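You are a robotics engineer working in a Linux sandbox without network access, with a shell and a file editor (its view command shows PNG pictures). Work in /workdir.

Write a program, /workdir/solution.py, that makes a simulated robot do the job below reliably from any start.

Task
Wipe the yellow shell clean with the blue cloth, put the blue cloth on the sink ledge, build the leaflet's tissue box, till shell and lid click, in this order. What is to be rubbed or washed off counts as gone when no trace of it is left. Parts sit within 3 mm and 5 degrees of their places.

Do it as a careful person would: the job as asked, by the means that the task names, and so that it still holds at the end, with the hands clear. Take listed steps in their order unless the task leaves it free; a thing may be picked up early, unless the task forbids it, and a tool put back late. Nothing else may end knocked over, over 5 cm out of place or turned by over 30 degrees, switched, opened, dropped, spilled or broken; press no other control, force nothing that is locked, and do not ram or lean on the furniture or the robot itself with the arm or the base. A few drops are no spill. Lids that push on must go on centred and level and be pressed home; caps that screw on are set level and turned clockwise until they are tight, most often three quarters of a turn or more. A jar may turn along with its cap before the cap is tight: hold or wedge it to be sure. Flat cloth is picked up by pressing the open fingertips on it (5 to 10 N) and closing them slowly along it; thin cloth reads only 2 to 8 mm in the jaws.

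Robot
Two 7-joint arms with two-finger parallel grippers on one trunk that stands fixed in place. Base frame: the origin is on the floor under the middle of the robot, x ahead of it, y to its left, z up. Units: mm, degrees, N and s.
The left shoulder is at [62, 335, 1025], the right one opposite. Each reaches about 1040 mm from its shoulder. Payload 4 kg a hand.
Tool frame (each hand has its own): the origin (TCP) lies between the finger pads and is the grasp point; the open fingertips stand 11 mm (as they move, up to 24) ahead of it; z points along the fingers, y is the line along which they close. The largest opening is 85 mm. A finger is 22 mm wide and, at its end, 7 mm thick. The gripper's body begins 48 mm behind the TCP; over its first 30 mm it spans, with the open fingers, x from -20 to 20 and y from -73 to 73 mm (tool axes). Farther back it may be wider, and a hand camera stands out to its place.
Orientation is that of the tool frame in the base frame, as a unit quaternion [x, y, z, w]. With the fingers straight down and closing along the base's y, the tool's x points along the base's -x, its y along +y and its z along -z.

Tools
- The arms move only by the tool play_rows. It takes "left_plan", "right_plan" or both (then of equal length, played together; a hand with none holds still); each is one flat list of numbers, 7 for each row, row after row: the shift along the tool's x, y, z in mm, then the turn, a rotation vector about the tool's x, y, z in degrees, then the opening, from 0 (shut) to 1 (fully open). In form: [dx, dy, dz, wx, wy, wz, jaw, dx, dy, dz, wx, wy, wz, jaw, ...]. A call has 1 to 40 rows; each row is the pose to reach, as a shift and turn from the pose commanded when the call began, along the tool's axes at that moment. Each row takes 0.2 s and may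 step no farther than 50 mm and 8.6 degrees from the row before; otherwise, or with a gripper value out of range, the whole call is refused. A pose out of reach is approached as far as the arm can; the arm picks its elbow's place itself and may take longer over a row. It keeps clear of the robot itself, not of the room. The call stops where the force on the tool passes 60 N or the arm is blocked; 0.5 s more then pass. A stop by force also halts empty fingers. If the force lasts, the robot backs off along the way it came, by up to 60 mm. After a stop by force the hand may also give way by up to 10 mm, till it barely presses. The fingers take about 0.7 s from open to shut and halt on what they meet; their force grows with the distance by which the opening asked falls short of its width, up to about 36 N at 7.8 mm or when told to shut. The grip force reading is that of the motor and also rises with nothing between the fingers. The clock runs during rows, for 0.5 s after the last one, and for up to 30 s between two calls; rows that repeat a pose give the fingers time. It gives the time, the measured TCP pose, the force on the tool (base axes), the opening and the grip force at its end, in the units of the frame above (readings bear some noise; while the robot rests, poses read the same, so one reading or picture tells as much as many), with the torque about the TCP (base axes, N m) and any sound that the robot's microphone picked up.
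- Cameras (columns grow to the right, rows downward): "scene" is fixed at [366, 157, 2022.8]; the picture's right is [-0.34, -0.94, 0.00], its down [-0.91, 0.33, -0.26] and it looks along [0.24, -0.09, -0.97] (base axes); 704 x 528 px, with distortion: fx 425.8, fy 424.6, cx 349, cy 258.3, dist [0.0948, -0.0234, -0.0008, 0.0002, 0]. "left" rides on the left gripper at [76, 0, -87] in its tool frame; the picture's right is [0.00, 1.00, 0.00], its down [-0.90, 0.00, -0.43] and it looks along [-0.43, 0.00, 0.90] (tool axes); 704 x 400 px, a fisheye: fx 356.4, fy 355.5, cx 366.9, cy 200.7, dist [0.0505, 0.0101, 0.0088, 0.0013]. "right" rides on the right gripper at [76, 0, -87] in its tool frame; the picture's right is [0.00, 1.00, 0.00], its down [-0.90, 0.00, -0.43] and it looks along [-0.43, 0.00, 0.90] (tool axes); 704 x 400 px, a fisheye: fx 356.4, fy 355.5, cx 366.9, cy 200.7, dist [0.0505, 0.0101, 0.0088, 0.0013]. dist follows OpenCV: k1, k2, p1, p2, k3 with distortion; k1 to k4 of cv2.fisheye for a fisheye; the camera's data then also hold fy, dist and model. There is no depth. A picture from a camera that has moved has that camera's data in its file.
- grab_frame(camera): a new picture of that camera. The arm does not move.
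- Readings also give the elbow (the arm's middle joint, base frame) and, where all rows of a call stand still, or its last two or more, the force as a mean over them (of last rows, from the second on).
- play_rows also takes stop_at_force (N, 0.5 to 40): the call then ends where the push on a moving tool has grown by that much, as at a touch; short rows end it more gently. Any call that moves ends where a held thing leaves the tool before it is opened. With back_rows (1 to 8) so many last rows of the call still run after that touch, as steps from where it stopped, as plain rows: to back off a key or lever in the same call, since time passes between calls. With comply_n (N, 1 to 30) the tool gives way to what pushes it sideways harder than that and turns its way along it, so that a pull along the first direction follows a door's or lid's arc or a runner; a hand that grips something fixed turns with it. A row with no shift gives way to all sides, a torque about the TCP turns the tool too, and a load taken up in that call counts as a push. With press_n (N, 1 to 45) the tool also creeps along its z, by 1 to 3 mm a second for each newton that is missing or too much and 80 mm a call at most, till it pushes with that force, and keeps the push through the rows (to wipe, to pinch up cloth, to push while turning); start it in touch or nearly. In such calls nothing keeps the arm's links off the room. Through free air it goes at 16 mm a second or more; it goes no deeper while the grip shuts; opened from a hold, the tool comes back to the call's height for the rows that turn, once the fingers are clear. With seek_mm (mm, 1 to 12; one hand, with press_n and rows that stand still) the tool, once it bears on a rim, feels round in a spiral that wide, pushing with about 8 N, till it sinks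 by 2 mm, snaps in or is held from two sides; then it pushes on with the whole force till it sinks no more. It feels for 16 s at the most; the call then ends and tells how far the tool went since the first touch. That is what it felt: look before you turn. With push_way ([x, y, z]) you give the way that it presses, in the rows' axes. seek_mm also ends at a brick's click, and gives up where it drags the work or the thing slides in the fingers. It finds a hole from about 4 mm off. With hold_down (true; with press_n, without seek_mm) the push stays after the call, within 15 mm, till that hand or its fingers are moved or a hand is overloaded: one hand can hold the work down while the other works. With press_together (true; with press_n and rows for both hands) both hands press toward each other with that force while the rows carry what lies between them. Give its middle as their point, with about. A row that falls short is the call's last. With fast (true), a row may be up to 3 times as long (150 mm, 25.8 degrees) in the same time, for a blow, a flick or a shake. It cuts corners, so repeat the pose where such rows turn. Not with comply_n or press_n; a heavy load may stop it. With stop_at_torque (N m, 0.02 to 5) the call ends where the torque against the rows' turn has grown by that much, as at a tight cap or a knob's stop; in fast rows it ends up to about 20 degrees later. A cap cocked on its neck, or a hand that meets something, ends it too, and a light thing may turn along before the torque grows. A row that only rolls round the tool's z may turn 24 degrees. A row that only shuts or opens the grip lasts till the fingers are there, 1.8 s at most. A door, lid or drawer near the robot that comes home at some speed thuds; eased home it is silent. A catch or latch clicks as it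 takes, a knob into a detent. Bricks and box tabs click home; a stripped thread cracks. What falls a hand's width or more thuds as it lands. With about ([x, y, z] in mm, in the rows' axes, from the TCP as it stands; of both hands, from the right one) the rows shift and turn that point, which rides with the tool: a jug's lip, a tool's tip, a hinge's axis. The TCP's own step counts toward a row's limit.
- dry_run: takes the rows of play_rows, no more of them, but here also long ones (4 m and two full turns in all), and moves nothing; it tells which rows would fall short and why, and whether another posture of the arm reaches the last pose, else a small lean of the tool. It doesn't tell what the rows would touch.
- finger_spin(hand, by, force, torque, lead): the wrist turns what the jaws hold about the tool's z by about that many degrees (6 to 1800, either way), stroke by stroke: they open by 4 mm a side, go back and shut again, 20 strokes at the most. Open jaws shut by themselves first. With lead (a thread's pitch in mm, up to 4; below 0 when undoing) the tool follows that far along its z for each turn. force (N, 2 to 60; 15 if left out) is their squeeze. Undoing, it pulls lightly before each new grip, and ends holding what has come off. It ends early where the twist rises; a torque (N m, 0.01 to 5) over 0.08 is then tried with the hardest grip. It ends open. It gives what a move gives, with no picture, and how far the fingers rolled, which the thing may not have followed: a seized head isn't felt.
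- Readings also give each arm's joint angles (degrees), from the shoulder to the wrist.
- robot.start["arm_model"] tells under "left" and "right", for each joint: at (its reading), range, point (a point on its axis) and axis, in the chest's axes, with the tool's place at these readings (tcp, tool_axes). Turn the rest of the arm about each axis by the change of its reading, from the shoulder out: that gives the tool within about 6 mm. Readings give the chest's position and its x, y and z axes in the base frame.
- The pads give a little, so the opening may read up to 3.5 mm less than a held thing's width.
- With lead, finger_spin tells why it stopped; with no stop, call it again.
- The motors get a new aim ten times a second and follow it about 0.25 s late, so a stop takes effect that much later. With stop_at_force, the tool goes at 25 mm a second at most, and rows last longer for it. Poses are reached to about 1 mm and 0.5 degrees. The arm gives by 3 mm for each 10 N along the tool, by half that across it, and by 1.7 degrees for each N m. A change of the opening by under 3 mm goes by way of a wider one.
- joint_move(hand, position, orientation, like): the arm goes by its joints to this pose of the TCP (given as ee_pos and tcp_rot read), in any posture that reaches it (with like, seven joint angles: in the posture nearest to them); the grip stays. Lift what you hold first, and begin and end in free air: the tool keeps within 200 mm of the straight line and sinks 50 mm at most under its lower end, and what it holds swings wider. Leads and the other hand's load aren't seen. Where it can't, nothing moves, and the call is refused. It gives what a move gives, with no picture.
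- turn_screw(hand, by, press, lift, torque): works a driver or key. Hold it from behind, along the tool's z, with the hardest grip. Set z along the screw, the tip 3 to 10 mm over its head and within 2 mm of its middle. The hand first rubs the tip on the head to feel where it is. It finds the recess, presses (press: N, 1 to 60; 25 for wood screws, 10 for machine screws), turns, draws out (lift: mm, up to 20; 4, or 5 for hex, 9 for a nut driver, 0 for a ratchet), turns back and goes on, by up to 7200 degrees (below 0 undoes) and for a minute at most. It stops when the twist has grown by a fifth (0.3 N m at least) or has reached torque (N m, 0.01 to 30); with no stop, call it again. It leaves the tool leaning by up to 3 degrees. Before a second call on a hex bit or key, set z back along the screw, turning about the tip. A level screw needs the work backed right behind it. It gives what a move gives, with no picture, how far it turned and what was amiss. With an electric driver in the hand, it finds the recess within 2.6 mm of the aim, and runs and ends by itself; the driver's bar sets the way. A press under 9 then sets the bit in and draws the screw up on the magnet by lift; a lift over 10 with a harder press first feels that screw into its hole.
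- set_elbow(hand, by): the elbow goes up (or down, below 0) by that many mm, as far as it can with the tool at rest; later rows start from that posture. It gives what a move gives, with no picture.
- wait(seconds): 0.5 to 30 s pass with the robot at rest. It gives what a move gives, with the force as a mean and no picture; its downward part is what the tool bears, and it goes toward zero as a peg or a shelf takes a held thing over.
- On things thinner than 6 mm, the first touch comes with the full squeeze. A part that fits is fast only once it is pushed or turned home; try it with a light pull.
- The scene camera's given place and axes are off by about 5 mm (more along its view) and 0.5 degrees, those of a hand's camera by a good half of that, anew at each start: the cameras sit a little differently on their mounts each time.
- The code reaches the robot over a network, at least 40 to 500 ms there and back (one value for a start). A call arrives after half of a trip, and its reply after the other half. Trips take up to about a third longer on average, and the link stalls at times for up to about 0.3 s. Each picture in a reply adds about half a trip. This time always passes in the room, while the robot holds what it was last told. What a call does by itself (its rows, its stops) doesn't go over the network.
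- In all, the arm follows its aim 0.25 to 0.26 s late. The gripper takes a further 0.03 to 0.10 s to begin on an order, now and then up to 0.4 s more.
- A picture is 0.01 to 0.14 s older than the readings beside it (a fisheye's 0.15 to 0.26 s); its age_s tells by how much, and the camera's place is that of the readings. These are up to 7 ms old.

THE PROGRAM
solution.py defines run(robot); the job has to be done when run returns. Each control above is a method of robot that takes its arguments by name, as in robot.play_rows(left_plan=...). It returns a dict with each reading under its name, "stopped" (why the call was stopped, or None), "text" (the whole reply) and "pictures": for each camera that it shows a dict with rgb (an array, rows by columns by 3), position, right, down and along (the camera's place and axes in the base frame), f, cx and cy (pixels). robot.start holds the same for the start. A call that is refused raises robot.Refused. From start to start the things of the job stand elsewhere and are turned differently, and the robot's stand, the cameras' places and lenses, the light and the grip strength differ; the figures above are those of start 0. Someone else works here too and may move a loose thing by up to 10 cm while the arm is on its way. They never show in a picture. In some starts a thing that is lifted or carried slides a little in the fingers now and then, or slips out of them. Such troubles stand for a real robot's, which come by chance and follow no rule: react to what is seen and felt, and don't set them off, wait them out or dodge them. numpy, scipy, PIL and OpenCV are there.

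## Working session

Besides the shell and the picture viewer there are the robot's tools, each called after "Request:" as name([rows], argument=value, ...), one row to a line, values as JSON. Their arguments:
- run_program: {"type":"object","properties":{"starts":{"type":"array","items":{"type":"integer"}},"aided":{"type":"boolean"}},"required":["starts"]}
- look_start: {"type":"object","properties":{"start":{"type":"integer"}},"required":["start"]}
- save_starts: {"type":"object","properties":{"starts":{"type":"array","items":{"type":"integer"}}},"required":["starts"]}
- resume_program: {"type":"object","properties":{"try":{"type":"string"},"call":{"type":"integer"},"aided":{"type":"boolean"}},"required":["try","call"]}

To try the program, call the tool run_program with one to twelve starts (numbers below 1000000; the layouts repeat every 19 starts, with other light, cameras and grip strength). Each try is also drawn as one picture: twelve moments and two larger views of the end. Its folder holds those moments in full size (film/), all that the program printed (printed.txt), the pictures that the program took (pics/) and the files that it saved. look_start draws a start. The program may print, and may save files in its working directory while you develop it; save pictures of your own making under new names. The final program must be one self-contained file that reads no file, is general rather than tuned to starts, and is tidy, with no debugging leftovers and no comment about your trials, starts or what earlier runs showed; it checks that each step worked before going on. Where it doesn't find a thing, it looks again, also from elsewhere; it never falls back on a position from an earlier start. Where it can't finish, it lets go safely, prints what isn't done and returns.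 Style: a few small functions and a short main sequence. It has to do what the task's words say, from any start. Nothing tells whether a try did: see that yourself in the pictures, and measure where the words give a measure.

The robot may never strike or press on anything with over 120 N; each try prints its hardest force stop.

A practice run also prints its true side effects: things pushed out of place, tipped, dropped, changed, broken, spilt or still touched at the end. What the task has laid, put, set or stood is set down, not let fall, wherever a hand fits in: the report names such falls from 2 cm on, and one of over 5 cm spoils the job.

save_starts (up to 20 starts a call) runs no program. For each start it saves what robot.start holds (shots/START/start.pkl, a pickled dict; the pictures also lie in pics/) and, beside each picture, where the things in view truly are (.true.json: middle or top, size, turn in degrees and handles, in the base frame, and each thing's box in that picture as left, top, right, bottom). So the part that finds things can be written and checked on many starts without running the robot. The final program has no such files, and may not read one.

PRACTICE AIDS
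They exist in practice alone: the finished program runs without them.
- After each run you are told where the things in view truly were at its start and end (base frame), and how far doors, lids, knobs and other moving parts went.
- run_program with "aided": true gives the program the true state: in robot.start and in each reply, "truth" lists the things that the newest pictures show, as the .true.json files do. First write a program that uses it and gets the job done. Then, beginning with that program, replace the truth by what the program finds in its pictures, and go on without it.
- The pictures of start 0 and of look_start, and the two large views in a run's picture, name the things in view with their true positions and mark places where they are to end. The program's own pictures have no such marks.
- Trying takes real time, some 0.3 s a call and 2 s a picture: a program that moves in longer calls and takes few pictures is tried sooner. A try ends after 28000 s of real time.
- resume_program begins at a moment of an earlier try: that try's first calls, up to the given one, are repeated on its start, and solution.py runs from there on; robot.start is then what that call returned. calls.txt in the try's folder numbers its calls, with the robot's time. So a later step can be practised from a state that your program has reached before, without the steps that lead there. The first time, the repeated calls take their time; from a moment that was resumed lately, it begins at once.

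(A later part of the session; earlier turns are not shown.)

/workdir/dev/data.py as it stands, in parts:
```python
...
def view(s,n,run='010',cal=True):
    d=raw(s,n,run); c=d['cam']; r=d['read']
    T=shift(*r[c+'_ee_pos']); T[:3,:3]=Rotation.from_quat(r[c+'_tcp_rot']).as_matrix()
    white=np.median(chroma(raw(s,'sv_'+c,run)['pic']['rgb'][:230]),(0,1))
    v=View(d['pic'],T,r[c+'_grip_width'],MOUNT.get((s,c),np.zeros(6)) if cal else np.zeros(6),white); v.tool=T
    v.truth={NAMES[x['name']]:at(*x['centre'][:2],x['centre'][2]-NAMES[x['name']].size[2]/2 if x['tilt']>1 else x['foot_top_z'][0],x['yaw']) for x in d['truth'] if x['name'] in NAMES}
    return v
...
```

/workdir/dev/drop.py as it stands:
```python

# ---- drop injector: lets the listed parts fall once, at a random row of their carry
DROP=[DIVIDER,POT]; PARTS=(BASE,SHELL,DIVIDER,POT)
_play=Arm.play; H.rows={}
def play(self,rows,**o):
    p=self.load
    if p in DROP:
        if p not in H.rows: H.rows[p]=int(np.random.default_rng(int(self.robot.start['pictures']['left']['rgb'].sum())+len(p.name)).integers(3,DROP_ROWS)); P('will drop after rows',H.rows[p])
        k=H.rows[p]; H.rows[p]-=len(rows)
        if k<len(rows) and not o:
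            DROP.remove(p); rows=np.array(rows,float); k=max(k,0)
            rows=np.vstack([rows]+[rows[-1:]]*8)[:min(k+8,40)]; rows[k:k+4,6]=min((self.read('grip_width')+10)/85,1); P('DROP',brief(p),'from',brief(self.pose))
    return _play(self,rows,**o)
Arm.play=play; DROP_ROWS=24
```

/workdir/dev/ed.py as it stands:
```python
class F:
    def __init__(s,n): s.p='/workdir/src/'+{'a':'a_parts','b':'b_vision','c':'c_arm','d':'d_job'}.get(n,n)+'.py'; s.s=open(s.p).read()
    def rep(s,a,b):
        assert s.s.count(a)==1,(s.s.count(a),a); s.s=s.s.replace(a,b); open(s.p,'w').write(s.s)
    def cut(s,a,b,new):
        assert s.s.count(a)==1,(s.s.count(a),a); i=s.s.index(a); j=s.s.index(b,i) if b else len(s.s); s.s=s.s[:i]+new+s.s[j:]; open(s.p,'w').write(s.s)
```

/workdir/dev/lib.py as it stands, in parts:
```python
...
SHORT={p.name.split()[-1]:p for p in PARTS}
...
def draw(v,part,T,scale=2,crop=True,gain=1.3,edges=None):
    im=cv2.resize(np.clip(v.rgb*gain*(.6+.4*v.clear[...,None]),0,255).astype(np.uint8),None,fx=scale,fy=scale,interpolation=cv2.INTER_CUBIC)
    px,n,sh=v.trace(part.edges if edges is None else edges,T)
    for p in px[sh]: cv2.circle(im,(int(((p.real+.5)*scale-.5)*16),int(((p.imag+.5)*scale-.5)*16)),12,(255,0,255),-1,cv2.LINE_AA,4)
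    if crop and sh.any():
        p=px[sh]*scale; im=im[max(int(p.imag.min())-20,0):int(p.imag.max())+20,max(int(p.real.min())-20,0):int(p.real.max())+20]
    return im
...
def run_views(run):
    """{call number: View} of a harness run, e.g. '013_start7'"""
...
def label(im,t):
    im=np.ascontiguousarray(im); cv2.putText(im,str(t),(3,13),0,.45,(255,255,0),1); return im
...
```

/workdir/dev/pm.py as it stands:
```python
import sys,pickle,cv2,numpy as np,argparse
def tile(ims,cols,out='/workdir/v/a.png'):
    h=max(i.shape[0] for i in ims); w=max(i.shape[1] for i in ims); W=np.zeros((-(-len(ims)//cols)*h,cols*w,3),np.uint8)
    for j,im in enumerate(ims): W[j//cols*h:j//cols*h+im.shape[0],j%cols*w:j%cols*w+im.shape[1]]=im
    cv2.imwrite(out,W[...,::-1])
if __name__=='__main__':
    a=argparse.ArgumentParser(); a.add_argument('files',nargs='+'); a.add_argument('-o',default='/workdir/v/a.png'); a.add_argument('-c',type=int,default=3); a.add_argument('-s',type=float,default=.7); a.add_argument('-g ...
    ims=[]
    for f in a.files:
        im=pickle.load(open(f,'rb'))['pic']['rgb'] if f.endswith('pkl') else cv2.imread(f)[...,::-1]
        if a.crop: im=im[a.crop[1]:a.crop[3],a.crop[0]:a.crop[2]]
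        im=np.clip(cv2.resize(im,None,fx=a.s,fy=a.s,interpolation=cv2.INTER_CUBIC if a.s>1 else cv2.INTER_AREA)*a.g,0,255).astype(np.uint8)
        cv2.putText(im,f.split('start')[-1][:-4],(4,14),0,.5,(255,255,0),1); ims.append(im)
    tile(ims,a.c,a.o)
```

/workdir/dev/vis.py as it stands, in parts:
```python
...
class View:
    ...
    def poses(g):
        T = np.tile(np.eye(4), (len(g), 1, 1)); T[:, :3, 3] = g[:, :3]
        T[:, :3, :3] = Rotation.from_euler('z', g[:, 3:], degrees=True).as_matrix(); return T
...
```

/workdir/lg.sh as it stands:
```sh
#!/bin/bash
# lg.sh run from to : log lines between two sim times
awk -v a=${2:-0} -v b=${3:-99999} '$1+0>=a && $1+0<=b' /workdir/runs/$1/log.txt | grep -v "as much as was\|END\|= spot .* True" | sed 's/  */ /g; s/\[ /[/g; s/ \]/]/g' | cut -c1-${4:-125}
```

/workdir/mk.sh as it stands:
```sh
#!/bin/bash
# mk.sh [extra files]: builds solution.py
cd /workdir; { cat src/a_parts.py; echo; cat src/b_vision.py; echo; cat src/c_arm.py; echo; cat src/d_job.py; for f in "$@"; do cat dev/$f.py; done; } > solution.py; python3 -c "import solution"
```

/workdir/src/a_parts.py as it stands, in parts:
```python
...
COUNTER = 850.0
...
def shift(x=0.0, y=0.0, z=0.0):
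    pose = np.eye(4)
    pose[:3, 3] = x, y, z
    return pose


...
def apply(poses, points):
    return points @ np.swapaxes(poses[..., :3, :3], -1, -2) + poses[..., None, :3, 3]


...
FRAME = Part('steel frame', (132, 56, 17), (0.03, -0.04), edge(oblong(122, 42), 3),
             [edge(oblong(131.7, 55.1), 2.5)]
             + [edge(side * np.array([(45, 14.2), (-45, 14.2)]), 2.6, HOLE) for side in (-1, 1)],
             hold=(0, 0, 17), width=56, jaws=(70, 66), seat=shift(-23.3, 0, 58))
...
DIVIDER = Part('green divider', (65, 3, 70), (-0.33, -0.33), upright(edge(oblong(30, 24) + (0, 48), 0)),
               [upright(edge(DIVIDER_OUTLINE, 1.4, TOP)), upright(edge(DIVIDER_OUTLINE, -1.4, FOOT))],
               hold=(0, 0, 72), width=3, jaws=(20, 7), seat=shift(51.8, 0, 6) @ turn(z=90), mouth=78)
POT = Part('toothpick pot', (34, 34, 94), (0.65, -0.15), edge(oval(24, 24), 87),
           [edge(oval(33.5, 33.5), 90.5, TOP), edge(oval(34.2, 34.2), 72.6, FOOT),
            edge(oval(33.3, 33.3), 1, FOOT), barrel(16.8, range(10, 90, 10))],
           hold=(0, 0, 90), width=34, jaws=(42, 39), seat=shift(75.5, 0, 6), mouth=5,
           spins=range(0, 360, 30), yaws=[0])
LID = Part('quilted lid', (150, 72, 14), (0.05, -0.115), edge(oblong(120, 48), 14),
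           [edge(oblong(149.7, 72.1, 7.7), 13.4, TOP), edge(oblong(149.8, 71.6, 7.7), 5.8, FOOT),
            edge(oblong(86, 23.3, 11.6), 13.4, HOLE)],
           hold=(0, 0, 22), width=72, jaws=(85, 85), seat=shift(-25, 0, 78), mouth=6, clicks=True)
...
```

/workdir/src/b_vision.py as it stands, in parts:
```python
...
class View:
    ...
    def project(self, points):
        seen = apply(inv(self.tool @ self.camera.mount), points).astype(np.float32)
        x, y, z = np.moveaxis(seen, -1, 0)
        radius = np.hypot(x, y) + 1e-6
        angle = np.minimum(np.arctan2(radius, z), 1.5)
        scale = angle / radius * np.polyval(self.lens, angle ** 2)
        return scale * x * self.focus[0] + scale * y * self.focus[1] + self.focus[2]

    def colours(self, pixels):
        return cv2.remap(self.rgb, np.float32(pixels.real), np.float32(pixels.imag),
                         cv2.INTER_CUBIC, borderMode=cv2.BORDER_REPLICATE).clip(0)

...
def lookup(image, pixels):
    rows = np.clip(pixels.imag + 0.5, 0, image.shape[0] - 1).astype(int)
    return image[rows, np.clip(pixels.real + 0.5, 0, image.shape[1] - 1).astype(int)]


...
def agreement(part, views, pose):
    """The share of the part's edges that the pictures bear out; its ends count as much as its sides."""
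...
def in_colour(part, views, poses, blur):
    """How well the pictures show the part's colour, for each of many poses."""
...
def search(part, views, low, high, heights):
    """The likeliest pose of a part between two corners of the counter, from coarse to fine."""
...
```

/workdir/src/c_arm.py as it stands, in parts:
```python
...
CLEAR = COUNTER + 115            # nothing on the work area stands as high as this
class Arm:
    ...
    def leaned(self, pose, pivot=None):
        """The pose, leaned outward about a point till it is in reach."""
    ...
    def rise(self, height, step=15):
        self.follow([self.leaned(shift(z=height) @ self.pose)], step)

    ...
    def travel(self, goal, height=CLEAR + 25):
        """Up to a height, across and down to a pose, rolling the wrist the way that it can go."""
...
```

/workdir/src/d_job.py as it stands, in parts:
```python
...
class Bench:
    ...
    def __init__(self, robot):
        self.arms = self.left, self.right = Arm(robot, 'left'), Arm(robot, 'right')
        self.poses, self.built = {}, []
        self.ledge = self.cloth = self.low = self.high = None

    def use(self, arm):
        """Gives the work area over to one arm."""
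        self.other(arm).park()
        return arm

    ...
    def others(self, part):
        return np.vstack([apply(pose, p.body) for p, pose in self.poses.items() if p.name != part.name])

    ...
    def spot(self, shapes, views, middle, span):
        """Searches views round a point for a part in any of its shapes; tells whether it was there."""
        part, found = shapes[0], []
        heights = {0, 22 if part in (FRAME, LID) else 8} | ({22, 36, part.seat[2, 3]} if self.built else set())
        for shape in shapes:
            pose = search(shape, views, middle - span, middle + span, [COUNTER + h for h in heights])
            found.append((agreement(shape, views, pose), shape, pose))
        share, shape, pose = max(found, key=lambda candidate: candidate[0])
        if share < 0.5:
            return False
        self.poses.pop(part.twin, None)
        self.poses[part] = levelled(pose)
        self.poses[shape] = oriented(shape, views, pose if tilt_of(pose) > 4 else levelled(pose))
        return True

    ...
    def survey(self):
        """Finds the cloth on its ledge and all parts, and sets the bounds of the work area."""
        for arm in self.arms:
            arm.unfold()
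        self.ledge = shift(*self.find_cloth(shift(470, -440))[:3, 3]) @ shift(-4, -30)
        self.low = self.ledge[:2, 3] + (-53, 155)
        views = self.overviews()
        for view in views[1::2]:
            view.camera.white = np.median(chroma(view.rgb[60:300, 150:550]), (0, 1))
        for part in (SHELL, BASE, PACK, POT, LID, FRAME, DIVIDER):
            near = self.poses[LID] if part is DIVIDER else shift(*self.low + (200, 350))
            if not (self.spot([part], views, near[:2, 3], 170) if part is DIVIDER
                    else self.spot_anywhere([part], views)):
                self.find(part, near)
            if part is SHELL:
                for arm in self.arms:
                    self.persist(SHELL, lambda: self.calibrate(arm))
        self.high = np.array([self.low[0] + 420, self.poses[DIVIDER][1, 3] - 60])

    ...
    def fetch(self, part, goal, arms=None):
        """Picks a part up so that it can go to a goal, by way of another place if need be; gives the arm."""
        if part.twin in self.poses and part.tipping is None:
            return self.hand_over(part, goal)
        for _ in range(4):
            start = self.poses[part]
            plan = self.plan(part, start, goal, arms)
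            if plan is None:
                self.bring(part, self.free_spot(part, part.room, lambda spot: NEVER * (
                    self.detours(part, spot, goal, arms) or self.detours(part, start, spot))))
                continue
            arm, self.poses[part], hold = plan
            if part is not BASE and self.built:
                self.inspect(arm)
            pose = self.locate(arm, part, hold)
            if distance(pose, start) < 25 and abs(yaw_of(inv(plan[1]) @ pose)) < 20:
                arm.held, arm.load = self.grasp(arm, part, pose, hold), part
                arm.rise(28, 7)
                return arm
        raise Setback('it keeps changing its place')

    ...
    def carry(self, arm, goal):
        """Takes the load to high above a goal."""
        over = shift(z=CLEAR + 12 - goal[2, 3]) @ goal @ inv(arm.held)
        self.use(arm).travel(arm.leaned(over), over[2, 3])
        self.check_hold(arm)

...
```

Request:
run_program(starts=[22,24,27,28], aided=true)

```text
start 22: the program ran to its end; ended at 665 s after 305 calls; force stops 0; side effects: slim divider on the floor; picture: runs/017_start22/film.png
truly, at the start (base frame, mm): blue cloth middle [394.0, -453.0, 856.0], its own corners [[345.0, -340.0, 851.0], [347.0, -358.0, 860.0], [361.0, -343.0, 857.0], [359.0, -348.0, 855.0]], 27% lying open; yellow shell middle [405.0, -165.0, 889.0], turned -72.0 degrees; sink ledge top [387.0, -485.0, 850.0], turned -90.0 degrees; green box base middle [609.0, -106.0, 859.0], turned -6.0 degrees; slim tissue pack middle [614.0, 298.0, 884.0], turned 6.0 degrees; steel press frame middle [410.0, 440.0, 880.0], turned -90.0 degrees; green divider middle [465.0, 313.0, 894.0], turned -90.0 degrees; toothpick pot middle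 [618.0, -10.0, 897.0], turned -28.0 degrees; quilted lid middle [508.0, 440.0, 879.0], turned -90.0 degrees
truly, at the end (base frame, mm): blue cloth middle [394.0, -453.0, 856.0], its own corners [[345.0, -340.0, 851.0], [347.0, -358.0, 860.0], [361.0, -343.0, 857.0], [359.0, -348.0, 855.0]], 27% lying open; yellow shell middle [473.0, 55.0, 895.0], turned 106.0 degrees; sink ledge top [387.0, -485.0, 850.0], turned -90.0 degrees; green box base middle [473.0, 55.0, 859.0], turned 105.0 degrees; slim tissue pack middle [614.0, 298.0, 884.0], turned 5.0 degrees; steel press frame middle [410.0, 440.0, 880.0], turned -90.0 degrees; green divider middle [257.0, 24.0, 28.0], turned 6.0 degrees; toothpick pot middle [618.0, -10.0, 897.0], turned -28.0 degrees; quilted lid middle [508.0, 440.0, 879.0], turned -90.0 degrees; pine parts board middle [510.0, 405.0, 861.0], turned -90.0 degrees; sponge middle [705.0, 445.0, 866.0]; sink plug middle [660.0, 580.0, 873.0], turned -90.0 degrees
truly, parts that move: towel dispenser cover turns from 0 (shut) to 80 (open) degrees: 0 at the start, 0 to 0 on the way, 0 at the end
green divider: it slipped out of the fingers; trying again
green divider: it is not where it was; trying again
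green divider: it is not where it was; trying again
green divider: it is not where it was; trying again
green divider: it is not where it was; trying again
green divider: it is not where it was; trying again
green divider: it is not where it was; trying again
green divider: it is not where it was; trying again
Stopped: the green divider could not be handled. Not done: building the box.

start 24: the program ran to its end; ended at 556 s after 322 calls; force stops 0; side effects: none; picture: runs/017_start24/film.png
truly, at the start (base frame, mm): blue cloth middle [444.0, -453.0, 856.0], its own corners [[395.0, -340.0, 851.0], [397.0, -358.0, 860.0], [411.0, -343.0, 857.0], [409.0, -348.0, 855.0]], 27% lying open; yellow shell middle [505.0, -138.0, 889.0], turned -42.0 degrees; sink ledge top [437.0, -485.0, 850.0], turned -90.0 degrees; green box base middle [686.0, -136.0, 859.0], turned 90.0 degrees; slim tissue pack middle [582.0, 121.0, 876.0], turned 160.0 degrees; steel press frame middle [460.0, 440.0, 880.0], turned -90.0 degrees; green divider middle [515.0, 313.0, 894.0], turned -90.0 degrees; toothpick pot middle [557.0, 17.0, 897.0], turned -178.0 degrees; quilted lid middle [558.0, 440.0, 879.0], turned -90.0 degrees; pine parts board middle [560.0, 405.0, 861.0], turned -90.0 degrees; sink plug middle [710.0, 580.0, 873.0], turned -90.0 degrees; dish brush middle [715.0, 765.0, 870.0], turned -85.0 degrees; sponge middle [755.0, 445.0, 866.0]; mug middle [830.0, 605.0, 897.0], turned 140.0 degrees
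truly, at the end (base frame, mm): blue cloth middle [444.0, -453.0, 856.0], its own corners [[395.0, -340.0, 851.0], [397.0, -358.0, 860.0], [411.0, -343.0, 857.0], [409.0, -348.0, 855.0]], 27% lying open; yellow shell middle [462.0, -81.0, 895.0], turned -90.0 degrees; sink ledge top [437.0, -485.0, 850.0], turned -90.0 degrees; green box base middle [462.0, -81.0, 859.0], turned -90.0 degrees; slim tissue pack middle [582.0, 121.0, 876.0], turned 160.0 degrees; steel press frame middle [460.0, 440.0, 880.0], turned -90.0 degrees; green divider middle [462.0, -47.0, 870.0], turned 0.0 degrees; toothpick pot middle [557.0, 17.0, 897.0], turned -178.0 degrees; quilted lid middle [558.0, 440.0, 879.0], turned -90.0 degrees; pine parts board middle [560.0, 405.0, 861.0], turned -90.0 degrees
truly, parts that move: towel dispenser cover turns from 0 (shut) to 80 (open) degrees: 0 at the start, 0 to 0 on the way, 0 at the end
green divider: it slipped out of the fingers; trying again
green divider: it is not where it was; trying again
green divider: it is not where it was; trying again
green divider: it is not where it was; trying again
green divider: it is not where it was; trying again
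green divider: it is not where it was; trying again
green divider: it is not where it was; trying again
green divider: it is not where it was; trying again
Stopped: the green divider could not be handled. Not done: building the box.

start 27: the program ran to its end; ended at 622 s after 283 calls; force stops 0; side effects: none; picture: runs/017_start27/film.png
truly, at the start (base frame, mm): blue cloth middle [444.0, -553.0, 856.0], its own corners [[395.0, -440.0, 851.0], [397.0, -458.0, 860.0], [411.0, -443.0, 857.0], [409.0, -448.0, 855.0]], 27% lying open; yellow shell middle [567.0, -326.0, 889.0], turned -106.0 degrees; sink ledge top [437.0, -585.0, 850.0], turned -90.0 degrees; green box base middle [570.0, -6.0, 859.0], turned 53.0 degrees; slim tissue pack middle [642.0, 332.0, 884.0], turned -91.0 degrees; steel press frame middle [442.0, 336.0, 880.0], turned -91.0 degrees; green divider middle [494.0, 208.0, 894.0], turned -91.0 degrees; toothpick pot middle [708.0, -316.0, 897.0], turned 48.0 degrees; quilted lid middle [540.0, 334.0, 879.0], turned -91.0 degrees; pine parts board middle [541.0, 299.0, 861.0], turned -91.0 degrees; tissue box leaflet middle [947.0, 114.0, 983.0], turned -83.0 degrees; sponge middle [755.0, 345.0, 866.0]
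truly, at the end (base frame, mm): blue cloth middle [444.0, -553.0, 856.0], its own corners [[395.0, -440.0, 851.0], [397.0, -458.0, 860.0], [411.0, -443.0, 857.0], [409.0, -448.0, 855.0]], 27% lying open; yellow shell middle [571.0, -5.0, 895.0], turned 52.0 degrees; sink ledge top [437.0, -585.0, 850.0], turned -90.0 degrees; green box base middle [571.0, -5.0, 859.0], turned 52.0 degrees; slim tissue pack middle [642.0, 332.0, 884.0], turned -91.0 degrees; steel press frame middle [442.0, 336.0, 880.0], turned -91.0 degrees; green divider middle [588.0, 18.0, 874.0], turned 147.0 degrees; toothpick pot middle [708.0, -316.0, 897.0], turned 48.0 degrees; quilted lid middle [540.0, 334.0, 879.0], turned -91.0 degrees; pine parts board middle [541.0, 299.0, 861.0], turned -91.0 degrees; sink plug middle [710.0, 480.0, 873.0], turned -90.0 degrees
truly, parts that move: towel dispenser cover turns from 0 (shut) to 80 (open) degrees: 0 at the start, 0 to 0 on the way, 0 at the end
green divider: it slipped out of the fingers; trying again
green divider: it is not where it was; trying again
green divider: it is not where it was; trying again
green divider: it is not where it was; trying again
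green divider: it is not where it was; trying again
green divider: it is not where it was; trying again
green divider: it is not where it was; trying again
green divider: it is not where it was; trying again
Stopped: the green divider could not be handled. Not done: building the box.

start 28: the program ran to its end; ended at 682 s after 315 calls; force stops 0; side effects: none; picture: runs/017_start28/film.png
truly, at the start (base frame, mm): blue cloth middle [394.0, -403.0, 856.0], its own corners [[345.0, -290.0, 851.0], [347.0, -308.0, 860.0], [361.0, -293.0, 857.0], [359.0, -298.0, 855.0]], 27% lying open; yellow shell middle [493.0, -109.0, 889.0], turned -75.0 degrees; sink ledge top [387.0, -435.0, 850.0], turned -90.0 degrees; green box base middle [511.0, 101.0, 859.0], turned -173.0 degrees; slim tissue pack middle [457.0, 253.0, 876.0], turned 76.0 degrees; steel press frame middle [410.0, 490.0, 880.0], turned -90.0 degrees; green divider middle [465.0, 363.0, 894.0], turned -90.0 degrees; toothpick pot middle [623.0, -160.0, 897.0], turned -17.0 degrees; quilted lid middle [508.0, 490.0, 879.0], turned -90.0 degrees
truly, at the end (base frame, mm): blue cloth middle [394.0, -403.0, 856.0], its own corners [[345.0, -290.0, 851.0], [347.0, -308.0, 860.0], [361.0, -293.0, 857.0], [359.0, -298.0, 855.0]], 27% lying open; yellow shell middle [586.0, 87.0, 895.0], turned -53.0 degrees; sink ledge top [387.0, -435.0, 850.0], turned -90.0 degrees; green box base middle [586.0, 87.0, 859.0], turned -53.0 degrees; slim tissue pack middle [457.0, 253.0, 876.0], turned 76.0 degrees; steel press frame middle [410.0, 490.0, 880.0], turned -90.0 degrees; green divider middle [595.0, 81.0, 877.0], turned 43.0 degrees; toothpick pot middle [623.0, -160.0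, 897.0], turned -17.0 degrees; quilted lid middle [508.0, 490.0, 879.0], turned -90.0 degrees; pine parts board middle [510.0, 455.0, 861.0], turned -90.0 degrees; sponge middle [705.0, 495.0, 866.0]; sink plug middle [660.0, 630.0, 873.0], turned -90.0 degrees
green divider: it slipped out of the fingers; trying again
green divider: it is not where it was; trying again
green divider: the arm did not get there; trying again
green divider: it is not where it was; trying again
green divider: it is not where it was; trying again
green divider: it is not where it was; trying again
green divider: it is not where it was; trying again
green divider: it is not where it was; trying again
Stopped: the green divider could not be handled. Not done: building the box.
```

```bash
cd /workdir; for s in 22 24 27 28; do echo == $s; ./lg.sh 017_start$s 80 9999 140| awk '/fit_in divider/{f=1} f' | grep -v "= inspect\|let_go\|fit_in" | head -11; done
```

```text
== 22
 291.6 #129 = locate divider err [0.1 -0.2 0.4] yaw 0.3 tilt 0.0/0 ag [0.84, 0.91]
 302.5 #135 = grasp L w 2.6 lean 0
 302.5 #135 will drop after rows 12
 304.4 #136 DROP divider from (464,314,958|0)
 308.3 #137 ~SLID divider [-206.9 15.5 987.9] tilt 41 tcp (462,101,1050|16) w 0.1
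 308.3 #137 ~ heard: thud, thud
 308.3 #137 !! Setback insert it slipped out of the fingers w [0.1, 84.8]
 333.0 #151 = height_of -5.5
 333.0 #151 = seated False ag 0.88 true off seat [216.6 21.7 -864.] yaw 81 tilt 41
 333.0 #151 find divider (462,101,850|0)
 342.0 #157 = spot divider 1 err [56.5 -170.3 852.7] yaw 9.4 tilt 0.0/41 ag [0.5]
== 24
 292.9 #161 = locate divider err [0.3 -0.5 1.7] yaw 0.5 tilt 0.0/0 ag [0.72, 0.88]
 308.0 #172 = grasp L w 2.7 lean 0
 308.0 #172 will drop after rows 21
 309.6 #173 DROP divider from (515,312,961|0)
 315.6 #174 ~SLID divider [-0. -84.5 137.1] tilt 68 tcp (462,-131,1047|0) w 0.0
 315.6 #174 !! Setback insert it slipped out of the fingers w [0.0, 85.2]
 335.4 #188 = height_of -5.1
 335.4 #188 = seated False ag 0.86 true off seat [0. 85.8 -21.] yaw -90 tilt 68
 335.4 #188 find divider (462,-131,850|0)
 347.6 #195 = spot divider 1 err [34.8 -37.3 13.] yaw 1.4 tilt 0.0/68 ag [0.5]
 367.9 #207 !! Setback locate it is not where it was w [85.3, 85.2]
== 27
 242.8 #107 = locate divider err [0.3 -0.2 -0.2] yaw -0.0 tilt 0.0/0 ag [0.86, 0.86]
 264.6 #120 = grasp L w 2.8 lean 0
 264.6 #120 will drop after rows 21
 269.9 #122 = check_hold err [0.4 0.1 -0.2] yaw -0.4 tilt 0.1/0 ag 0.86
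 271.6 #123 DROP divider from (600,35,1031|-37)
 274.3 #124 ~SLID divider [5.5 -0.2 53.1] tilt 59 tcp (600,36,1030|-37) w 0.0
 274.3 #124 !! Setback insert it slipped out of the fingers w [0.0, 85.2]
 291.8 #135 ~MOVED divider [604.0, 33.0, 940.0] -> [613.0, 42.0, 939.0] yaw -127.0 -142.0 tilt 58 tcp [603. 39. 975.]
 295.4 #136 ~MOVED divider [613.0, 42.0, 939.0] -> [618.0, 48.0, 936.0] yaw -142.0 -160.0 tilt 50 tcp [603. 38. 947.]
 295.4 #136 = feel touch (603,38,947|53) short 3.0 F [-0.7 -1.1 -0.7]
 297.3 #137 = press 6 z 944.0 F [-2.7 -1.7 3.3]
== 28
 270.3 #125 = locate divider err [-0.2 -0.1 0.3] yaw 0.2 tilt 0.0/0 ag [0.85, 0.89]
 292.9 #138 = grasp L w 2.6 lean 0
 292.9 #138 will drop after rows 20
 294.8 #139 DROP divider from (465,363,959|0)
 300.8 #140 ~SLID divider [3.3 -43.9 135.2] tilt 110 tcp (606,36,1049|30) w 0.0
 300.8 #140 !! Setback insert it slipped out of the fingers w [0.0, 85.3]
 325.3 #154 = height_of -6.7
 325.3 #154 = seated False ag 0.86 true off seat [3.9 42.6 -14.] yaw -86 tilt 110
 325.3 #154 find divider (606,36,850|0)
 334.0 #160 = spot divider 1 err [-186.8 -133.1 9.] yaw 46.0 tilt 7.4/110 ag [0.48]
 356.9 #172 !! Setback locate it is not where it was w [86.0, 85.3]
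```

```bash
cd /workdir && cat dev/slips.py; ./lg.sh 014_start9 80 9999 150 | grep -B2 -A4 "slipped" | grep -v "let_go\|fit_in" | head -30; ./lg.sh 015_start20 600 640 150;  ./lg.sh 015_start30 200 240 150; ./lg.sh 015_start30 560 600 150; grep -l "slip\|left the tool" runs/*/printed.txt
```

```text
import sys,re,numpy as np
for f in sys.argv[1:]:
    print('==',f); ref=None
    for l in open(f):
        l=l.rstrip()
        if 'MOVED' in l: print(l[:170]); continue
        if not l.startswith(' '): name=l; continue
        m=re.search(r'\[(.*?)\]',l); v=np.array(m.group(1).split(),float); tag=l.split()[0]
        if tag=='grip': ref=v; continue
        if tag=='left': continue
        if np.abs(v-ref).max()>1.5 or 'left the' in l or int(l.split('tilt')[1].split()[0])>2: print(name,ref,l[:140]); ref=v
 409.8 #216 ~ heard: thud
 409.8 #216 ~stop stopped in row 12 (left hand): the held thing left the tool; the commanded pose is now the measured one
 409.8 #216 !! Setback insert it slipped out of the fingers
 413.1 #219 find pack (481,106,1015|36)
 427.7 #231 = inspect L err [-0.3 -0.4 0.] yaw 0.1 tilt 0.0/0 ag 0.95
--
 678.9 #413 ~ heard: thud
 678.9 #413 ~stop stopped in row 9 (left hand): the held thing left the tool; the commanded pose is now the measured one
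 678.9 #413 !! Setback insert it slipped out of the fingers
 682.1 #416 find frame (430,380,994|72)
 698.9 #428 = inspect L err [-0.2 -0.3 0.] yaw 0.2 tilt 0.0/0 ag 0.94
--
 757.0 #468 = in_hand err [-0.7 -0.3 0.9] yaw 0.2 tilt 0.1/0 change [0. -0. -0.] ag 0.81
 760.2 #470 ~stop stopped in row 4 (left hand): the held thing left the tool; the commanded pose is now the measured one
 760.2 #470 !! Setback insert it slipped out of the fingers
 764.0 #473 find frame (499,29,935|15)
 780.3 #485 = inspect L err [-0.1 -0.3 0.] yaw 0.1 tilt 0.0/0 ag 0.77
 602.4 #378 = locate pot err [0. -0.4 0.1] yaw 0.0 tilt 0.0/0 ag [0.86, 0.79]
 618.1 #389 = grasp R w 34.0 lean 0
 621.9 #391 ~SLID pot [2.6 55.4 126.3] tilt 2 tcp (616,-244,1062|8) w 0.0
 621.9 #391 ~stop stopped in row 8 (right hand): the held thing left the tool; the commanded pose is now the measured one
 621.9 #391 !! Setback insert it slipped out of the fingers
 621.9 #391 let_go
 625.1 #394 find pot (641,-300,850|170)
 631.6 #400 fit_in pot
 639.9 #406 = inspect R err [-0.1 0.8 0.] yaw -0.2 tilt 0.0/0 ag 0.84
 205.2 #109 = locate frame err [0. 0.1 0.5] yaw 0.1 tilt 0.0/0 ag [0.92, 0.77]
 220.4 #119 = grasp L w 56.1 lean 0
 226.2 #121 ~SLID frame [6.7 -113.9 126.3] tilt 0 tcp (506,152,993|21) w 0.0
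 226.2 #121 ~ heard: thud
 226.2 #121 ~stop stopped in row 17 (left hand): the held thing left the tool; the commanded pose is now the measured one
 226.2 #121 !! Setback insert it slipped out of the fingers
 226.2 #121 let_go
 229.7 #124 find frame (410,490,872|90)
 238.0 #130 = spot frame False ag 0.43
 568.2 #329 = locate pot err [-0.1 -0.5 0.4] yaw 0.0 tilt 0.0/0 ag [0.86, 0.86]
 586.5 #341 = grasp L w 34.2 lean 1
 591.4 #343 ~SLID pot [10. 101.2 155.7] tilt 90 tcp (564,-8,1061|-40) w 0.0
 591.4 #343 ~stop stopped in row 13 (left hand): the held thing left the tool; the commanded pose is now the measured one
 591.4 #343 !! Setback insert it slipped out of the fingers
 591.4 #343 let_go
 594.9 #346 find pot (457,-68,850|-90)
runs/007_start9/printed.txt
runs/010_start15/printed.txt
runs/010_start3/printed.txt
runs/011_start9/printed.txt
runs/014_start9/printed.txt
runs/015_start20/printed.txt
runs/015_start30/printed.txt
runs/017_start22/printed.txt
runs/017_start24/printed.txt
runs/017_start27/printed.txt
runs/017_start28/printed.txt
```

```bash
cd /workdir && python3 - <<'E'
import re,glob,collections,numpy as np
R=collections.defaultdict(list)
for f in glob.glob('runs/01[3-7]*/log.txt'):
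    for l in open(f):
        m=re.search(r'= spot (\w+) (True|1) err \[(.*?)\].* ag \[?([\d.]+)',l)
        if m: e=np.array(m[3].split(),float); R[m[1],bool(np.abs(e).max()<20),float(l.split()[0])>60].append(float(m[4]))
for k in sorted(R): print(k,len(R[k]),np.sort(R[k])[:6] if k[1] else np.sort(R[k])[-8:])
E
cd dev; cat > u8.py <<'E'
from lib import *
import re,collections
R=collections.defaultdict(list)
for run in sorted(os.listdir('../runs')):
    if run[:3] not in ('015','017'): continue
    V=run_views(run); ns=sorted(V)
    for l in open('../runs/'+run+'/log.txt'):
        m=re.search(r'#(\d+) += spot (\w+) (True|1) (d?)err \[(.*?)\]',l)
        if m and float(l.split()[0])>90 or m and m[2]=='divider':
            n=int(m[1]); i=max(k for k in range(len(ns)) if ns[k]<=n)
            if i+1>=len(ns): continue
            vs=[V[k] for k in (ns[i-1:i+1] if float(l.split()[0])>90 else ns[1:5])]; p=SHORT[m[2].strip('_')]; p=p.twin if '_' in m[2] else p
            T=V[ns[i+1]].poses[p]; R[m[2],bool(np.abs(np.array(m[5].split(),float)).max()<20)].append('%.2f/%.2f'%(agreement(p,vs,T),in_colour(p,vs,T[None],2)[0]))
for k in sorted(R): print(k,*R[k][:22])
E
python3 u8.py
```

```text
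('base', True, True) 34 [0.82 0.92 0.94 0.94 0.95 0.95]
('divider', False, True) 34 [0.64 0.64 0.65 0.66 0.67 0.69 0.71 0.87]
('divider', True, True) 33 [0.83 0.83 0.84 0.85 0.87 0.87]
('frame', True, True) 40 [0.77 0.82 0.85 0.85 0.86 0.86]
('lid', True, True) 33 [0.84 0.84 0.88 0.91 0.91 0.91]
('pack', True, True) 40 [0.86 0.88 0.91 0.92 0.92 0.92]
('pot', False, True) 2 [0.51 0.57]
('pot', True, True) 96 [0.53 0.55 0.55 0.55 0.57 0.57]
('shell', True, False) 34 [0.53 0.55 0.56 0.57 0.59 0.61]
('shell', True, True) 32 [0.66 0.68 0.7  0.75 0.78 0.78]
('base', True) 0.25/0.85 0.62/0.79 0.69/0.79 0.21/0.84 0.10/0.79 0.52/0.85 0.17/0.76 0.35/0.87 0.62/0.79 0.33/0.84 0.32/0.84 0.05/0.79
('divider', False) 0.66/0.70 0.44/0.74 0.69/0.79 0.63/0.74 0.26/0.54 0.22/0.55 0.63/0.64 0.58/0.75 0.60/0.80 0.50/0.68 0.73/0.57 0.57/0.70 0.43/0.66 0.39/0.71 0.37/0.83 0.43/0.71 0.41/0.74 0.20/0.69 0.51/0.77 0.50/0.55 0.45/0.69 0.55/0.62
('divider', True) 0.60/0.60 0.25/0.00 0.25/0.00 0.25/0.00 0.36/0.74 0.48/0.52 0.61/0.65 0.25/0.00 0.25/0.00 0.28/0.00 0.25/0.00 0.25/0.00 0.25/0.00 0.25/0.00 0.25/0.00 0.25/0.00
('divider_', False) 0.56/0.52 0.58/0.56 0.73/0.07 0.72/0.44
('frame', True) 0.88/0.82 0.94/0.82 0.25/0.00 0.25/0.00 0.25/0.00 0.87/0.92 0.25/0.00 0.25/0.00 0.48/0.00 0.25/0.00 0.86/0.84 0.25/0.00 0.25/0.00 0.25/0.00 0.25/0.00 0.25/0.00
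('lid', True) 0.25/0.00 0.25/0.00 0.25/0.00 0.25/0.00 0.25/0.00 0.25/0.00 0.25/0.00 0.25/0.00 0.25/0.00 0.25/0.00 0.25/0.00 0.25/0.00
('pack', True) 0.12/0.83 0.25/0.00 0.14/0.73 0.90/0.75 0.94/0.75 0.95/0.75 0.87/0.75 0.90/0.73 0.25/0.00 0.25/0.00 0.63/0.85 0.25/0.00 0.25/0.00 0.25/0.00 0.40/0.79 0.25/0.00 0.25/0.00
('pot', False) 0.50/0.82
('pot', True) 0.75/0.92 0.53/0.89 0.47/0.88 0.36/0.89 0.69/0.92 0.34/0.77 0.40/0.93 0.43/0.93 0.35/0.91 0.42/0.93 0.84/0.87 0.26/0.77 0.37/0.84 0.36/0.88 0.53/0.88 0.37/0.88 0.51/0.86 0.39/0.82 0.39/0.85 0.65/0.90 0.55/0.90 0.55/0.86
('shell', True) 0.64/0.76 0.45/0.74 0.79/0.89 0.73/0.84 0.79/0.82 0.40/0.75 0.80/0.81 0.69/0.74 0.74/0.84 0.60/0.83 0.72/0.85 0.81/0.87 0.68/0.74 0.55/0.86
```

```bash
cd /workdir/dev; cat > u8.py <<'E'
from lib import *
import re
ims=[]
for run in sorted(os.listdir('../runs')):
    if run[:3] not in ('017',): continue
    V=run_views(run); ns=sorted(V)
    for l in open('../runs/'+run+'/log.txt'):
        m=re.search(r'#(\d+) += spot (\w+) (1) (d?)err \[(.*?)\].*ag \[(.*)\]',l)
        if m:
            n=int(m[1]); i=max(k for k in range(len(ns)) if ns[k]<=n)
            if i+1>=len(ns): continue
            v=V[ns[i]]; p=SHORT[m[2].strip('_')]; p=p.twin if '_' in m[2] else p
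            T=V[ns[i+1]].poses[p]; a=agreement(p,[V[ns[i-1]],v],T); im=draw(v,p,T,1,False); c=v.project(T[None,:3,3])[0]; x,y=int(np.clip(c.real,90,610)),int(np.clip(c.imag,70,330))
            ims.append((a,label(im[y-70:y+70,x-90:x+90],'%s %.2f'%(m[2],a))))
ims.sort(key=lambda a:-a[0]); tile([i for a,i in ims[:12]],6)
E
python3 u8.py
```

```text
(no output)
```

View /workdir/v/a.png

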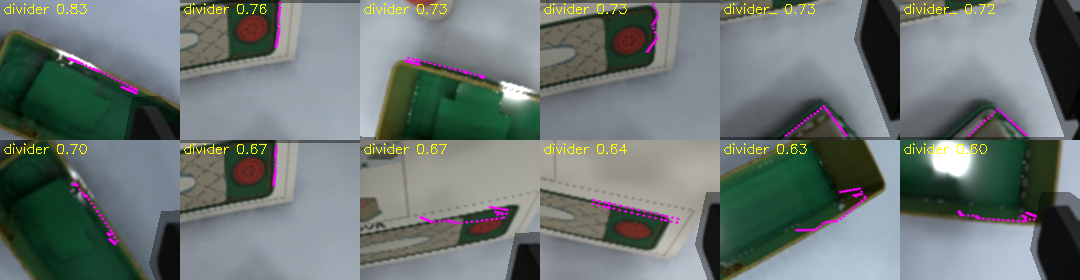

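```bash
cd /workdir/dev && python3 - <<'E'
from ed import F
a=F('a'); b=F('b'); c=F('c'); d=F('d'); h=F('../dev/harness')
d.cut("        part, found = shapes[0], []","        self.poses.pop(part.twin","""        part, found = shapes[0], []
        heights = {0, 22 if part in (FRAME, LID) else 8} | ({22, 36, part.seat[2, 3]} if self.built else set())
        for shape in shapes:
            near, reach = (self.holder, 10) if shape is DIVIDER and self.holder is not None else (middle, span)
            pose = search(shape, views, near - reach, near + reach, [COUNTER + h for h in heights])
            if max(view.shows(apply(pose, shape.body)) for view in views) > 0.6:
                found.append((agreement(shape, views, pose), shape, pose))
        share, shape, pose = max(found, key=lambda candidate: candidate[0], default=(0, None, None))
        if share < (0.6 if part is DIVIDER else 0.5):
            return False
""")
d.rep("self.ledge = self.cloth = self.low = self.high = None","self.ledge = self.cloth = self.holder = self.low = self.high = None")
d.rep("        self.high = np.array([self.low[0] + 420, self.poses[DIVIDER][1, 3] - 60])","""        self.holder = self.poses[DIVIDER][:2, 3]
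        self.high = np.array([self.low[0] + 420, self.holder[1] - 60])""")
b.rep("    def colours(self","""    def shows(self, points):
        return lookup(self.clear, self.project(points)).mean()

    def colours(self""")
d.rep("arm.rise(28, 7)","arm.rise(40 if part is DIVIDER else 28, 7)")
d.rep('''        """Takes the load to high above a goal."""
        over = shift(z=CLEAR + 12 - goal[2, 3]) @ goal @ inv(arm.held)
        self.use(arm).travel(arm.leaned(over), over[2, 3])
''','''        """Takes the load to high above a goal; one that would topple if it fell stays low while it can."""
        over = shift(z=CLEAR + 12 - goal[2, 3]) @ goal @ inv(arm.held)
        self.use(arm)
        if arm.load in (DIVIDER, POT):
            things = self.others(arm.load)
            things = things[things[:, 2] > (arm.pose @ arm.held)[2, 3] - 20, :2]
            line = np.linspace(arm.pose[:2, 3], over[:2, 3], 40)
            free = norm(line[:, None] - things, axis=2).min(1) > 60
            last = line[max(np.cumprod(free).sum() - 1, 0)]
            arm.travel(arm.leaned(shift(*last - line[0]) @ arm.pose), 0)
        arm.travel(arm.leaned(over), over[2, 3])
''')
E
sed -i 's/DROP_ROWS=24/DROP_ROWS=13/; s/integers(3,/integers(4,/; s/if k<len(rows) and not o:/if k<len(rows) and not o:/' drop.py; cd .. && ./mk.sh harness nowipe drop
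```

```text
(no output)
```

Request:
run_program(starts=[22,24,27,28], aided=true)

```text
start 22: the program ran to its end; ended at 939 s after 444 calls; force stops 0; side effects: none; picture: runs/018_start22/film.png
truly, at the start (base frame, mm): blue cloth middle [394.0, -453.0, 856.0], its own corners [[345.0, -340.0, 851.0], [347.0, -358.0, 860.0], [361.0, -343.0, 857.0], [359.0, -348.0, 855.0]], 27% lying open; yellow shell middle [405.0, -165.0, 889.0], turned -72.0 degrees; sink ledge top [387.0, -485.0, 850.0], turned -90.0 degrees; green box base middle [609.0, -106.0, 859.0], turned -6.0 degrees; slim tissue pack middle [614.0, 298.0, 884.0], turned 6.0 degrees; steel press frame middle [410.0, 440.0, 880.0], turned -90.0 degrees; green divider middle [465.0, 313.0, 894.0], turned -90.0 degrees; toothpick pot middle [618.0, -10.0, 897.0], turned -28.0 degrees; quilted lid middle [508.0, 440.0, 879.0], turned -90.0 degrees
truly, at the end (base frame, mm): blue cloth middle [394.0, -453.0, 856.0], its own corners [[345.0, -340.0, 851.0], [347.0, -358.0, 860.0], [361.0, -343.0, 857.0], [359.0, -348.0, 855.0]], 27% lying open; yellow shell middle [491.0, 4.0, 895.0], turned 140.0 degrees; sink ledge top [387.0, -485.0, 850.0], turned -90.0 degrees; green box base middle [491.0, 4.0, 859.0], turned 140.0 degrees; slim tissue pack middle [614.0, 298.0, 884.0], turned 6.0 degrees; steel press frame middle [410.0, 440.0, 880.0], turned -90.0 degrees; green divider middle [452.0, 37.0, 891.0], turned -40.0 degrees; toothpick pot middle [849.0, -242.0, 867.0], turned -21.0 degrees; quilted lid middle [508.0, 440.0, 879.0], turned -90.0 degrees; pine parts board middle [510.0, 405.0, 861.0], turned -90.0 degrees; sponge middle [705.0, 445.0, 866.0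]; sink plug middle [660.0, 580.0, 873.0], turned -90.0 degrees
truly, parts that move: towel dispenser cover turns from 0 (shut) to 80 (open) degrees: 0 at the start, 0 to 0 on the way, 0 at the end
green divider: it slipped out of the fingers; trying again
toothpick pot: it slipped out of the fingers; trying again
toothpick pot: the fingers met something; trying again
toothpick pot: it is not where it was; trying again
toothpick pot: it is not where it was; trying again
toothpick pot: it is not where it was; trying again
toothpick pot: it is not where it was; trying again
toothpick pot: it is not where it was; trying again
toothpick pot: it is not where it was; trying again
Stopped: the toothpick pot could not be handled. Not done: building the box.

start 24: the program ran to its end; ended at 797 s after 453 calls; force stops 0; side effects: sponge tipped; slim divider on the floor; picture: runs/018_start24/film.png
truly, at the start (base frame, mm): blue cloth middle [444.0, -453.0, 856.0], its own corners [[395.0, -340.0, 851.0], [397.0, -358.0, 860.0], [411.0, -343.0, 857.0], [409.0, -348.0, 855.0]], 27% lying open; yellow shell middle [505.0, -138.0, 889.0], turned -42.0 degrees; sink ledge top [437.0, -485.0, 850.0], turned -90.0 degrees; green box base middle [686.0, -136.0, 859.0], turned 90.0 degrees; slim tissue pack middle [582.0, 121.0, 876.0], turned 160.0 degrees; steel press frame middle [460.0, 440.0, 880.0], turned -90.0 degrees; green divider middle [515.0, 313.0, 894.0], turned -90.0 degrees; toothpick pot middle [557.0, 17.0, 897.0], turned -178.0 degrees; quilted lid middle [558.0, 440.0, 879.0], turned -90.0 degrees; pine parts board middle [560.0, 405.0, 861.0], turned -90.0 degrees; sink plug middle [710.0, 580.0, 873.0], turned -90.0 degrees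; dish brush middle [715.0, 765.0, 870.0], turned -85.0 degrees; sponge middle [755.0, 445.0, 866.0]; mug middle [830.0, 605.0, 897.0], turned 140.0 degrees
truly, at the end (base frame, mm): blue cloth middle [444.0, -453.0, 856.0], its own corners [[395.0, -340.0, 851.0], [397.0, -358.0, 860.0], [411.0, -343.0, 857.0], [409.0, -348.0, 855.0]], 27% lying open; yellow shell middle [460.0, -83.0, 895.0], turned -90.0 degrees; sink ledge top [437.0, -485.0, 850.0], turned -90.0 degrees; green box base middle [460.0, -83.0, 859.0], turned -90.0 degrees; slim tissue pack middle [582.0, 121.0, 876.0], turned 160.0 degrees; steel press frame middle [460.0, 440.0, 880.0], turned -90.0 degrees; green divider middle [99.0, -1330.0, 1.0], turned -18.0 degrees; toothpick pot middle [557.0, 17.0, 897.0], turned -178.0 degrees; quilted lid middle [558.0, 440.0, 879.0], turned -90.0 degrees; pine parts board middle [560.0, 405.0, 861.0], turned -90.0 degrees
truly, parts that move: towel dispenser cover turns from 0 (shut) to 80 (open) degrees: 0 at the start, 0 to 0 on the way, 0 at the end; soap pump slides from 0 (shut) to 14 (open) mm: -0 at the start, -0 to -0 on the way, -0 at the end
yellow shell: it is not where it was; trying again
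green divider: it slipped out of the fingers; trying again
green divider: the grasp missed; trying again
green divider: the grasp missed; trying again
green divider: the grasp missed; trying again
green divider: the grasp missed; trying again
Stopped: the green divider is not to be seen. Not done: building the box.

start 27: the program ran to its end; ended at 166 s after 75 calls; force stops 0; side effects: none; picture: runs/018_start27/film.png
truly, at the start (base frame, mm): blue cloth middle [444.0, -553.0, 856.0], its own corners [[395.0, -440.0, 851.0], [397.0, -458.0, 860.0], [411.0, -443.0, 857.0], [409.0, -448.0, 855.0]], 27% lying open; yellow shell middle [567.0, -326.0, 889.0], turned -106.0 degrees; sink ledge top [437.0, -585.0, 850.0], turned -90.0 degrees; green box base middle [570.0, -6.0, 859.0], turned 53.0 degrees; slim tissue pack middle [642.0, 332.0, 884.0], turned -91.0 degrees; steel press frame middle [442.0, 336.0, 880.0], turned -91.0 degrees; green divider middle [494.0, 208.0, 894.0], turned -91.0 degrees; toothpick pot middle [708.0, -316.0, 897.0], turned 48.0 degrees; quilted lid middle [540.0, 334.0, 879.0], turned -91.0 degrees; pine parts board middle [541.0, 299.0, 861.0], turned -91.0 degrees; tissue box leaflet middle [947.0, 114.0, 983.0], turned -83.0 degrees; sponge middle [755.0, 345.0, 866.0]
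truly, at the end (base frame, mm): blue cloth middle [444.0, -553.0, 856.0], its own corners [[395.0, -440.0, 851.0], [397.0, -458.0, 860.0], [411.0, -443.0, 857.0], [409.0, -448.0, 855.0]], 27% lying open; yellow shell middle [567.0, -326.0, 889.0], turned -106.0 degrees; sink ledge top [437.0, -585.0, 850.0], turned -90.0 degrees; green box base middle [570.0, -6.0, 859.0], turned 53.0 degrees; slim tissue pack middle [642.0, 332.0, 884.0], turned -91.0 degrees; steel press frame middle [442.0, 336.0, 880.0], turned -91.0 degrees; green divider middle [494.0, 208.0, 894.0], turned -91.0 degrees; toothpick pot middle [708.0, -316.0, 897.0], turned 48.0 degrees; quilted lid middle [540.0, 334.0, 879.0], turned -91.0 degrees; pine parts board middle [541.0, 299.0, 861.0], turned -91.0 degrees; sink plug middle [710.0, 480.0, 873.0], turned -90.0 degrees
truly, parts that move: towel dispenser cover turns from 0 (shut) to 80 (open) degrees: 0 at the start, 0 to 0 on the way, 0 at the end
Stopped: the steel frame is not to be seen. Not done: finding the things, wiping the shell, putting the cloth on the ledge, building the box.

start 28: the program ran to its end; ended at 403 s after 189 calls; force stops 0; side effects: none; picture: runs/018_start28/film.png
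truly, at the start (base frame, mm): blue cloth middle [394.0, -403.0, 856.0], its own corners [[345.0, -290.0, 851.0], [347.0, -308.0, 860.0], [361.0, -293.0, 857.0], [359.0, -298.0, 855.0]], 27% lying open; yellow shell middle [493.0, -109.0, 889.0], turned -75.0 degrees; sink ledge top [387.0, -435.0, 850.0], turned -90.0 degrees; green box base middle [511.0, 101.0, 859.0], turned -173.0 degrees; slim tissue pack middle [457.0, 253.0, 876.0], turned 76.0 degrees; steel press frame middle [410.0, 490.0, 880.0], turned -90.0 degrees; green divider middle [465.0, 363.0, 894.0], turned -90.0 degrees; toothpick pot middle [623.0, -160.0, 897.0], turned -17.0 degrees; quilted lid middle [508.0, 490.0, 879.0], turned -90.0 degrees
truly, at the end (base frame, mm): blue cloth middle [394.0, -403.0, 856.0], its own corners [[345.0, -290.0, 851.0], [347.0, -308.0, 860.0], [361.0, -293.0, 857.0], [359.0, -298.0, 855.0]], 27% lying open; yellow shell middle [579.0, 84.0, 895.0], turned 150.0 degrees; sink ledge top [387.0, -435.0, 850.0], turned -90.0 degrees; green box base middle [579.0, 84.0, 859.0], turned 150.0 degrees; slim tissue pack middle [457.0, 253.0, 876.0], turned 76.0 degrees; steel press frame middle [410.0, 490.0, 880.0], turned -90.0 degrees; green divider middle [464.0, 272.0, 903.0], turned -30.0 degrees; toothpick pot middle [623.0, -160.0, 897.0], turned -17.0 degrees; quilted lid middle [508.0, 490.0, 879.0], turned -90.0 degrees; pine parts board middle [510.0, 455.0, 861.0], turned -90.0 degrees; sponge middle [705.0, 495.0, 866.0]; sink plug middle [660.0, 630.0, 873.0], turned -90.0 degrees
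green divider: it slipped out of the fingers; trying again
Stopped: the green divider is not to be seen. Not done: building the box.
```

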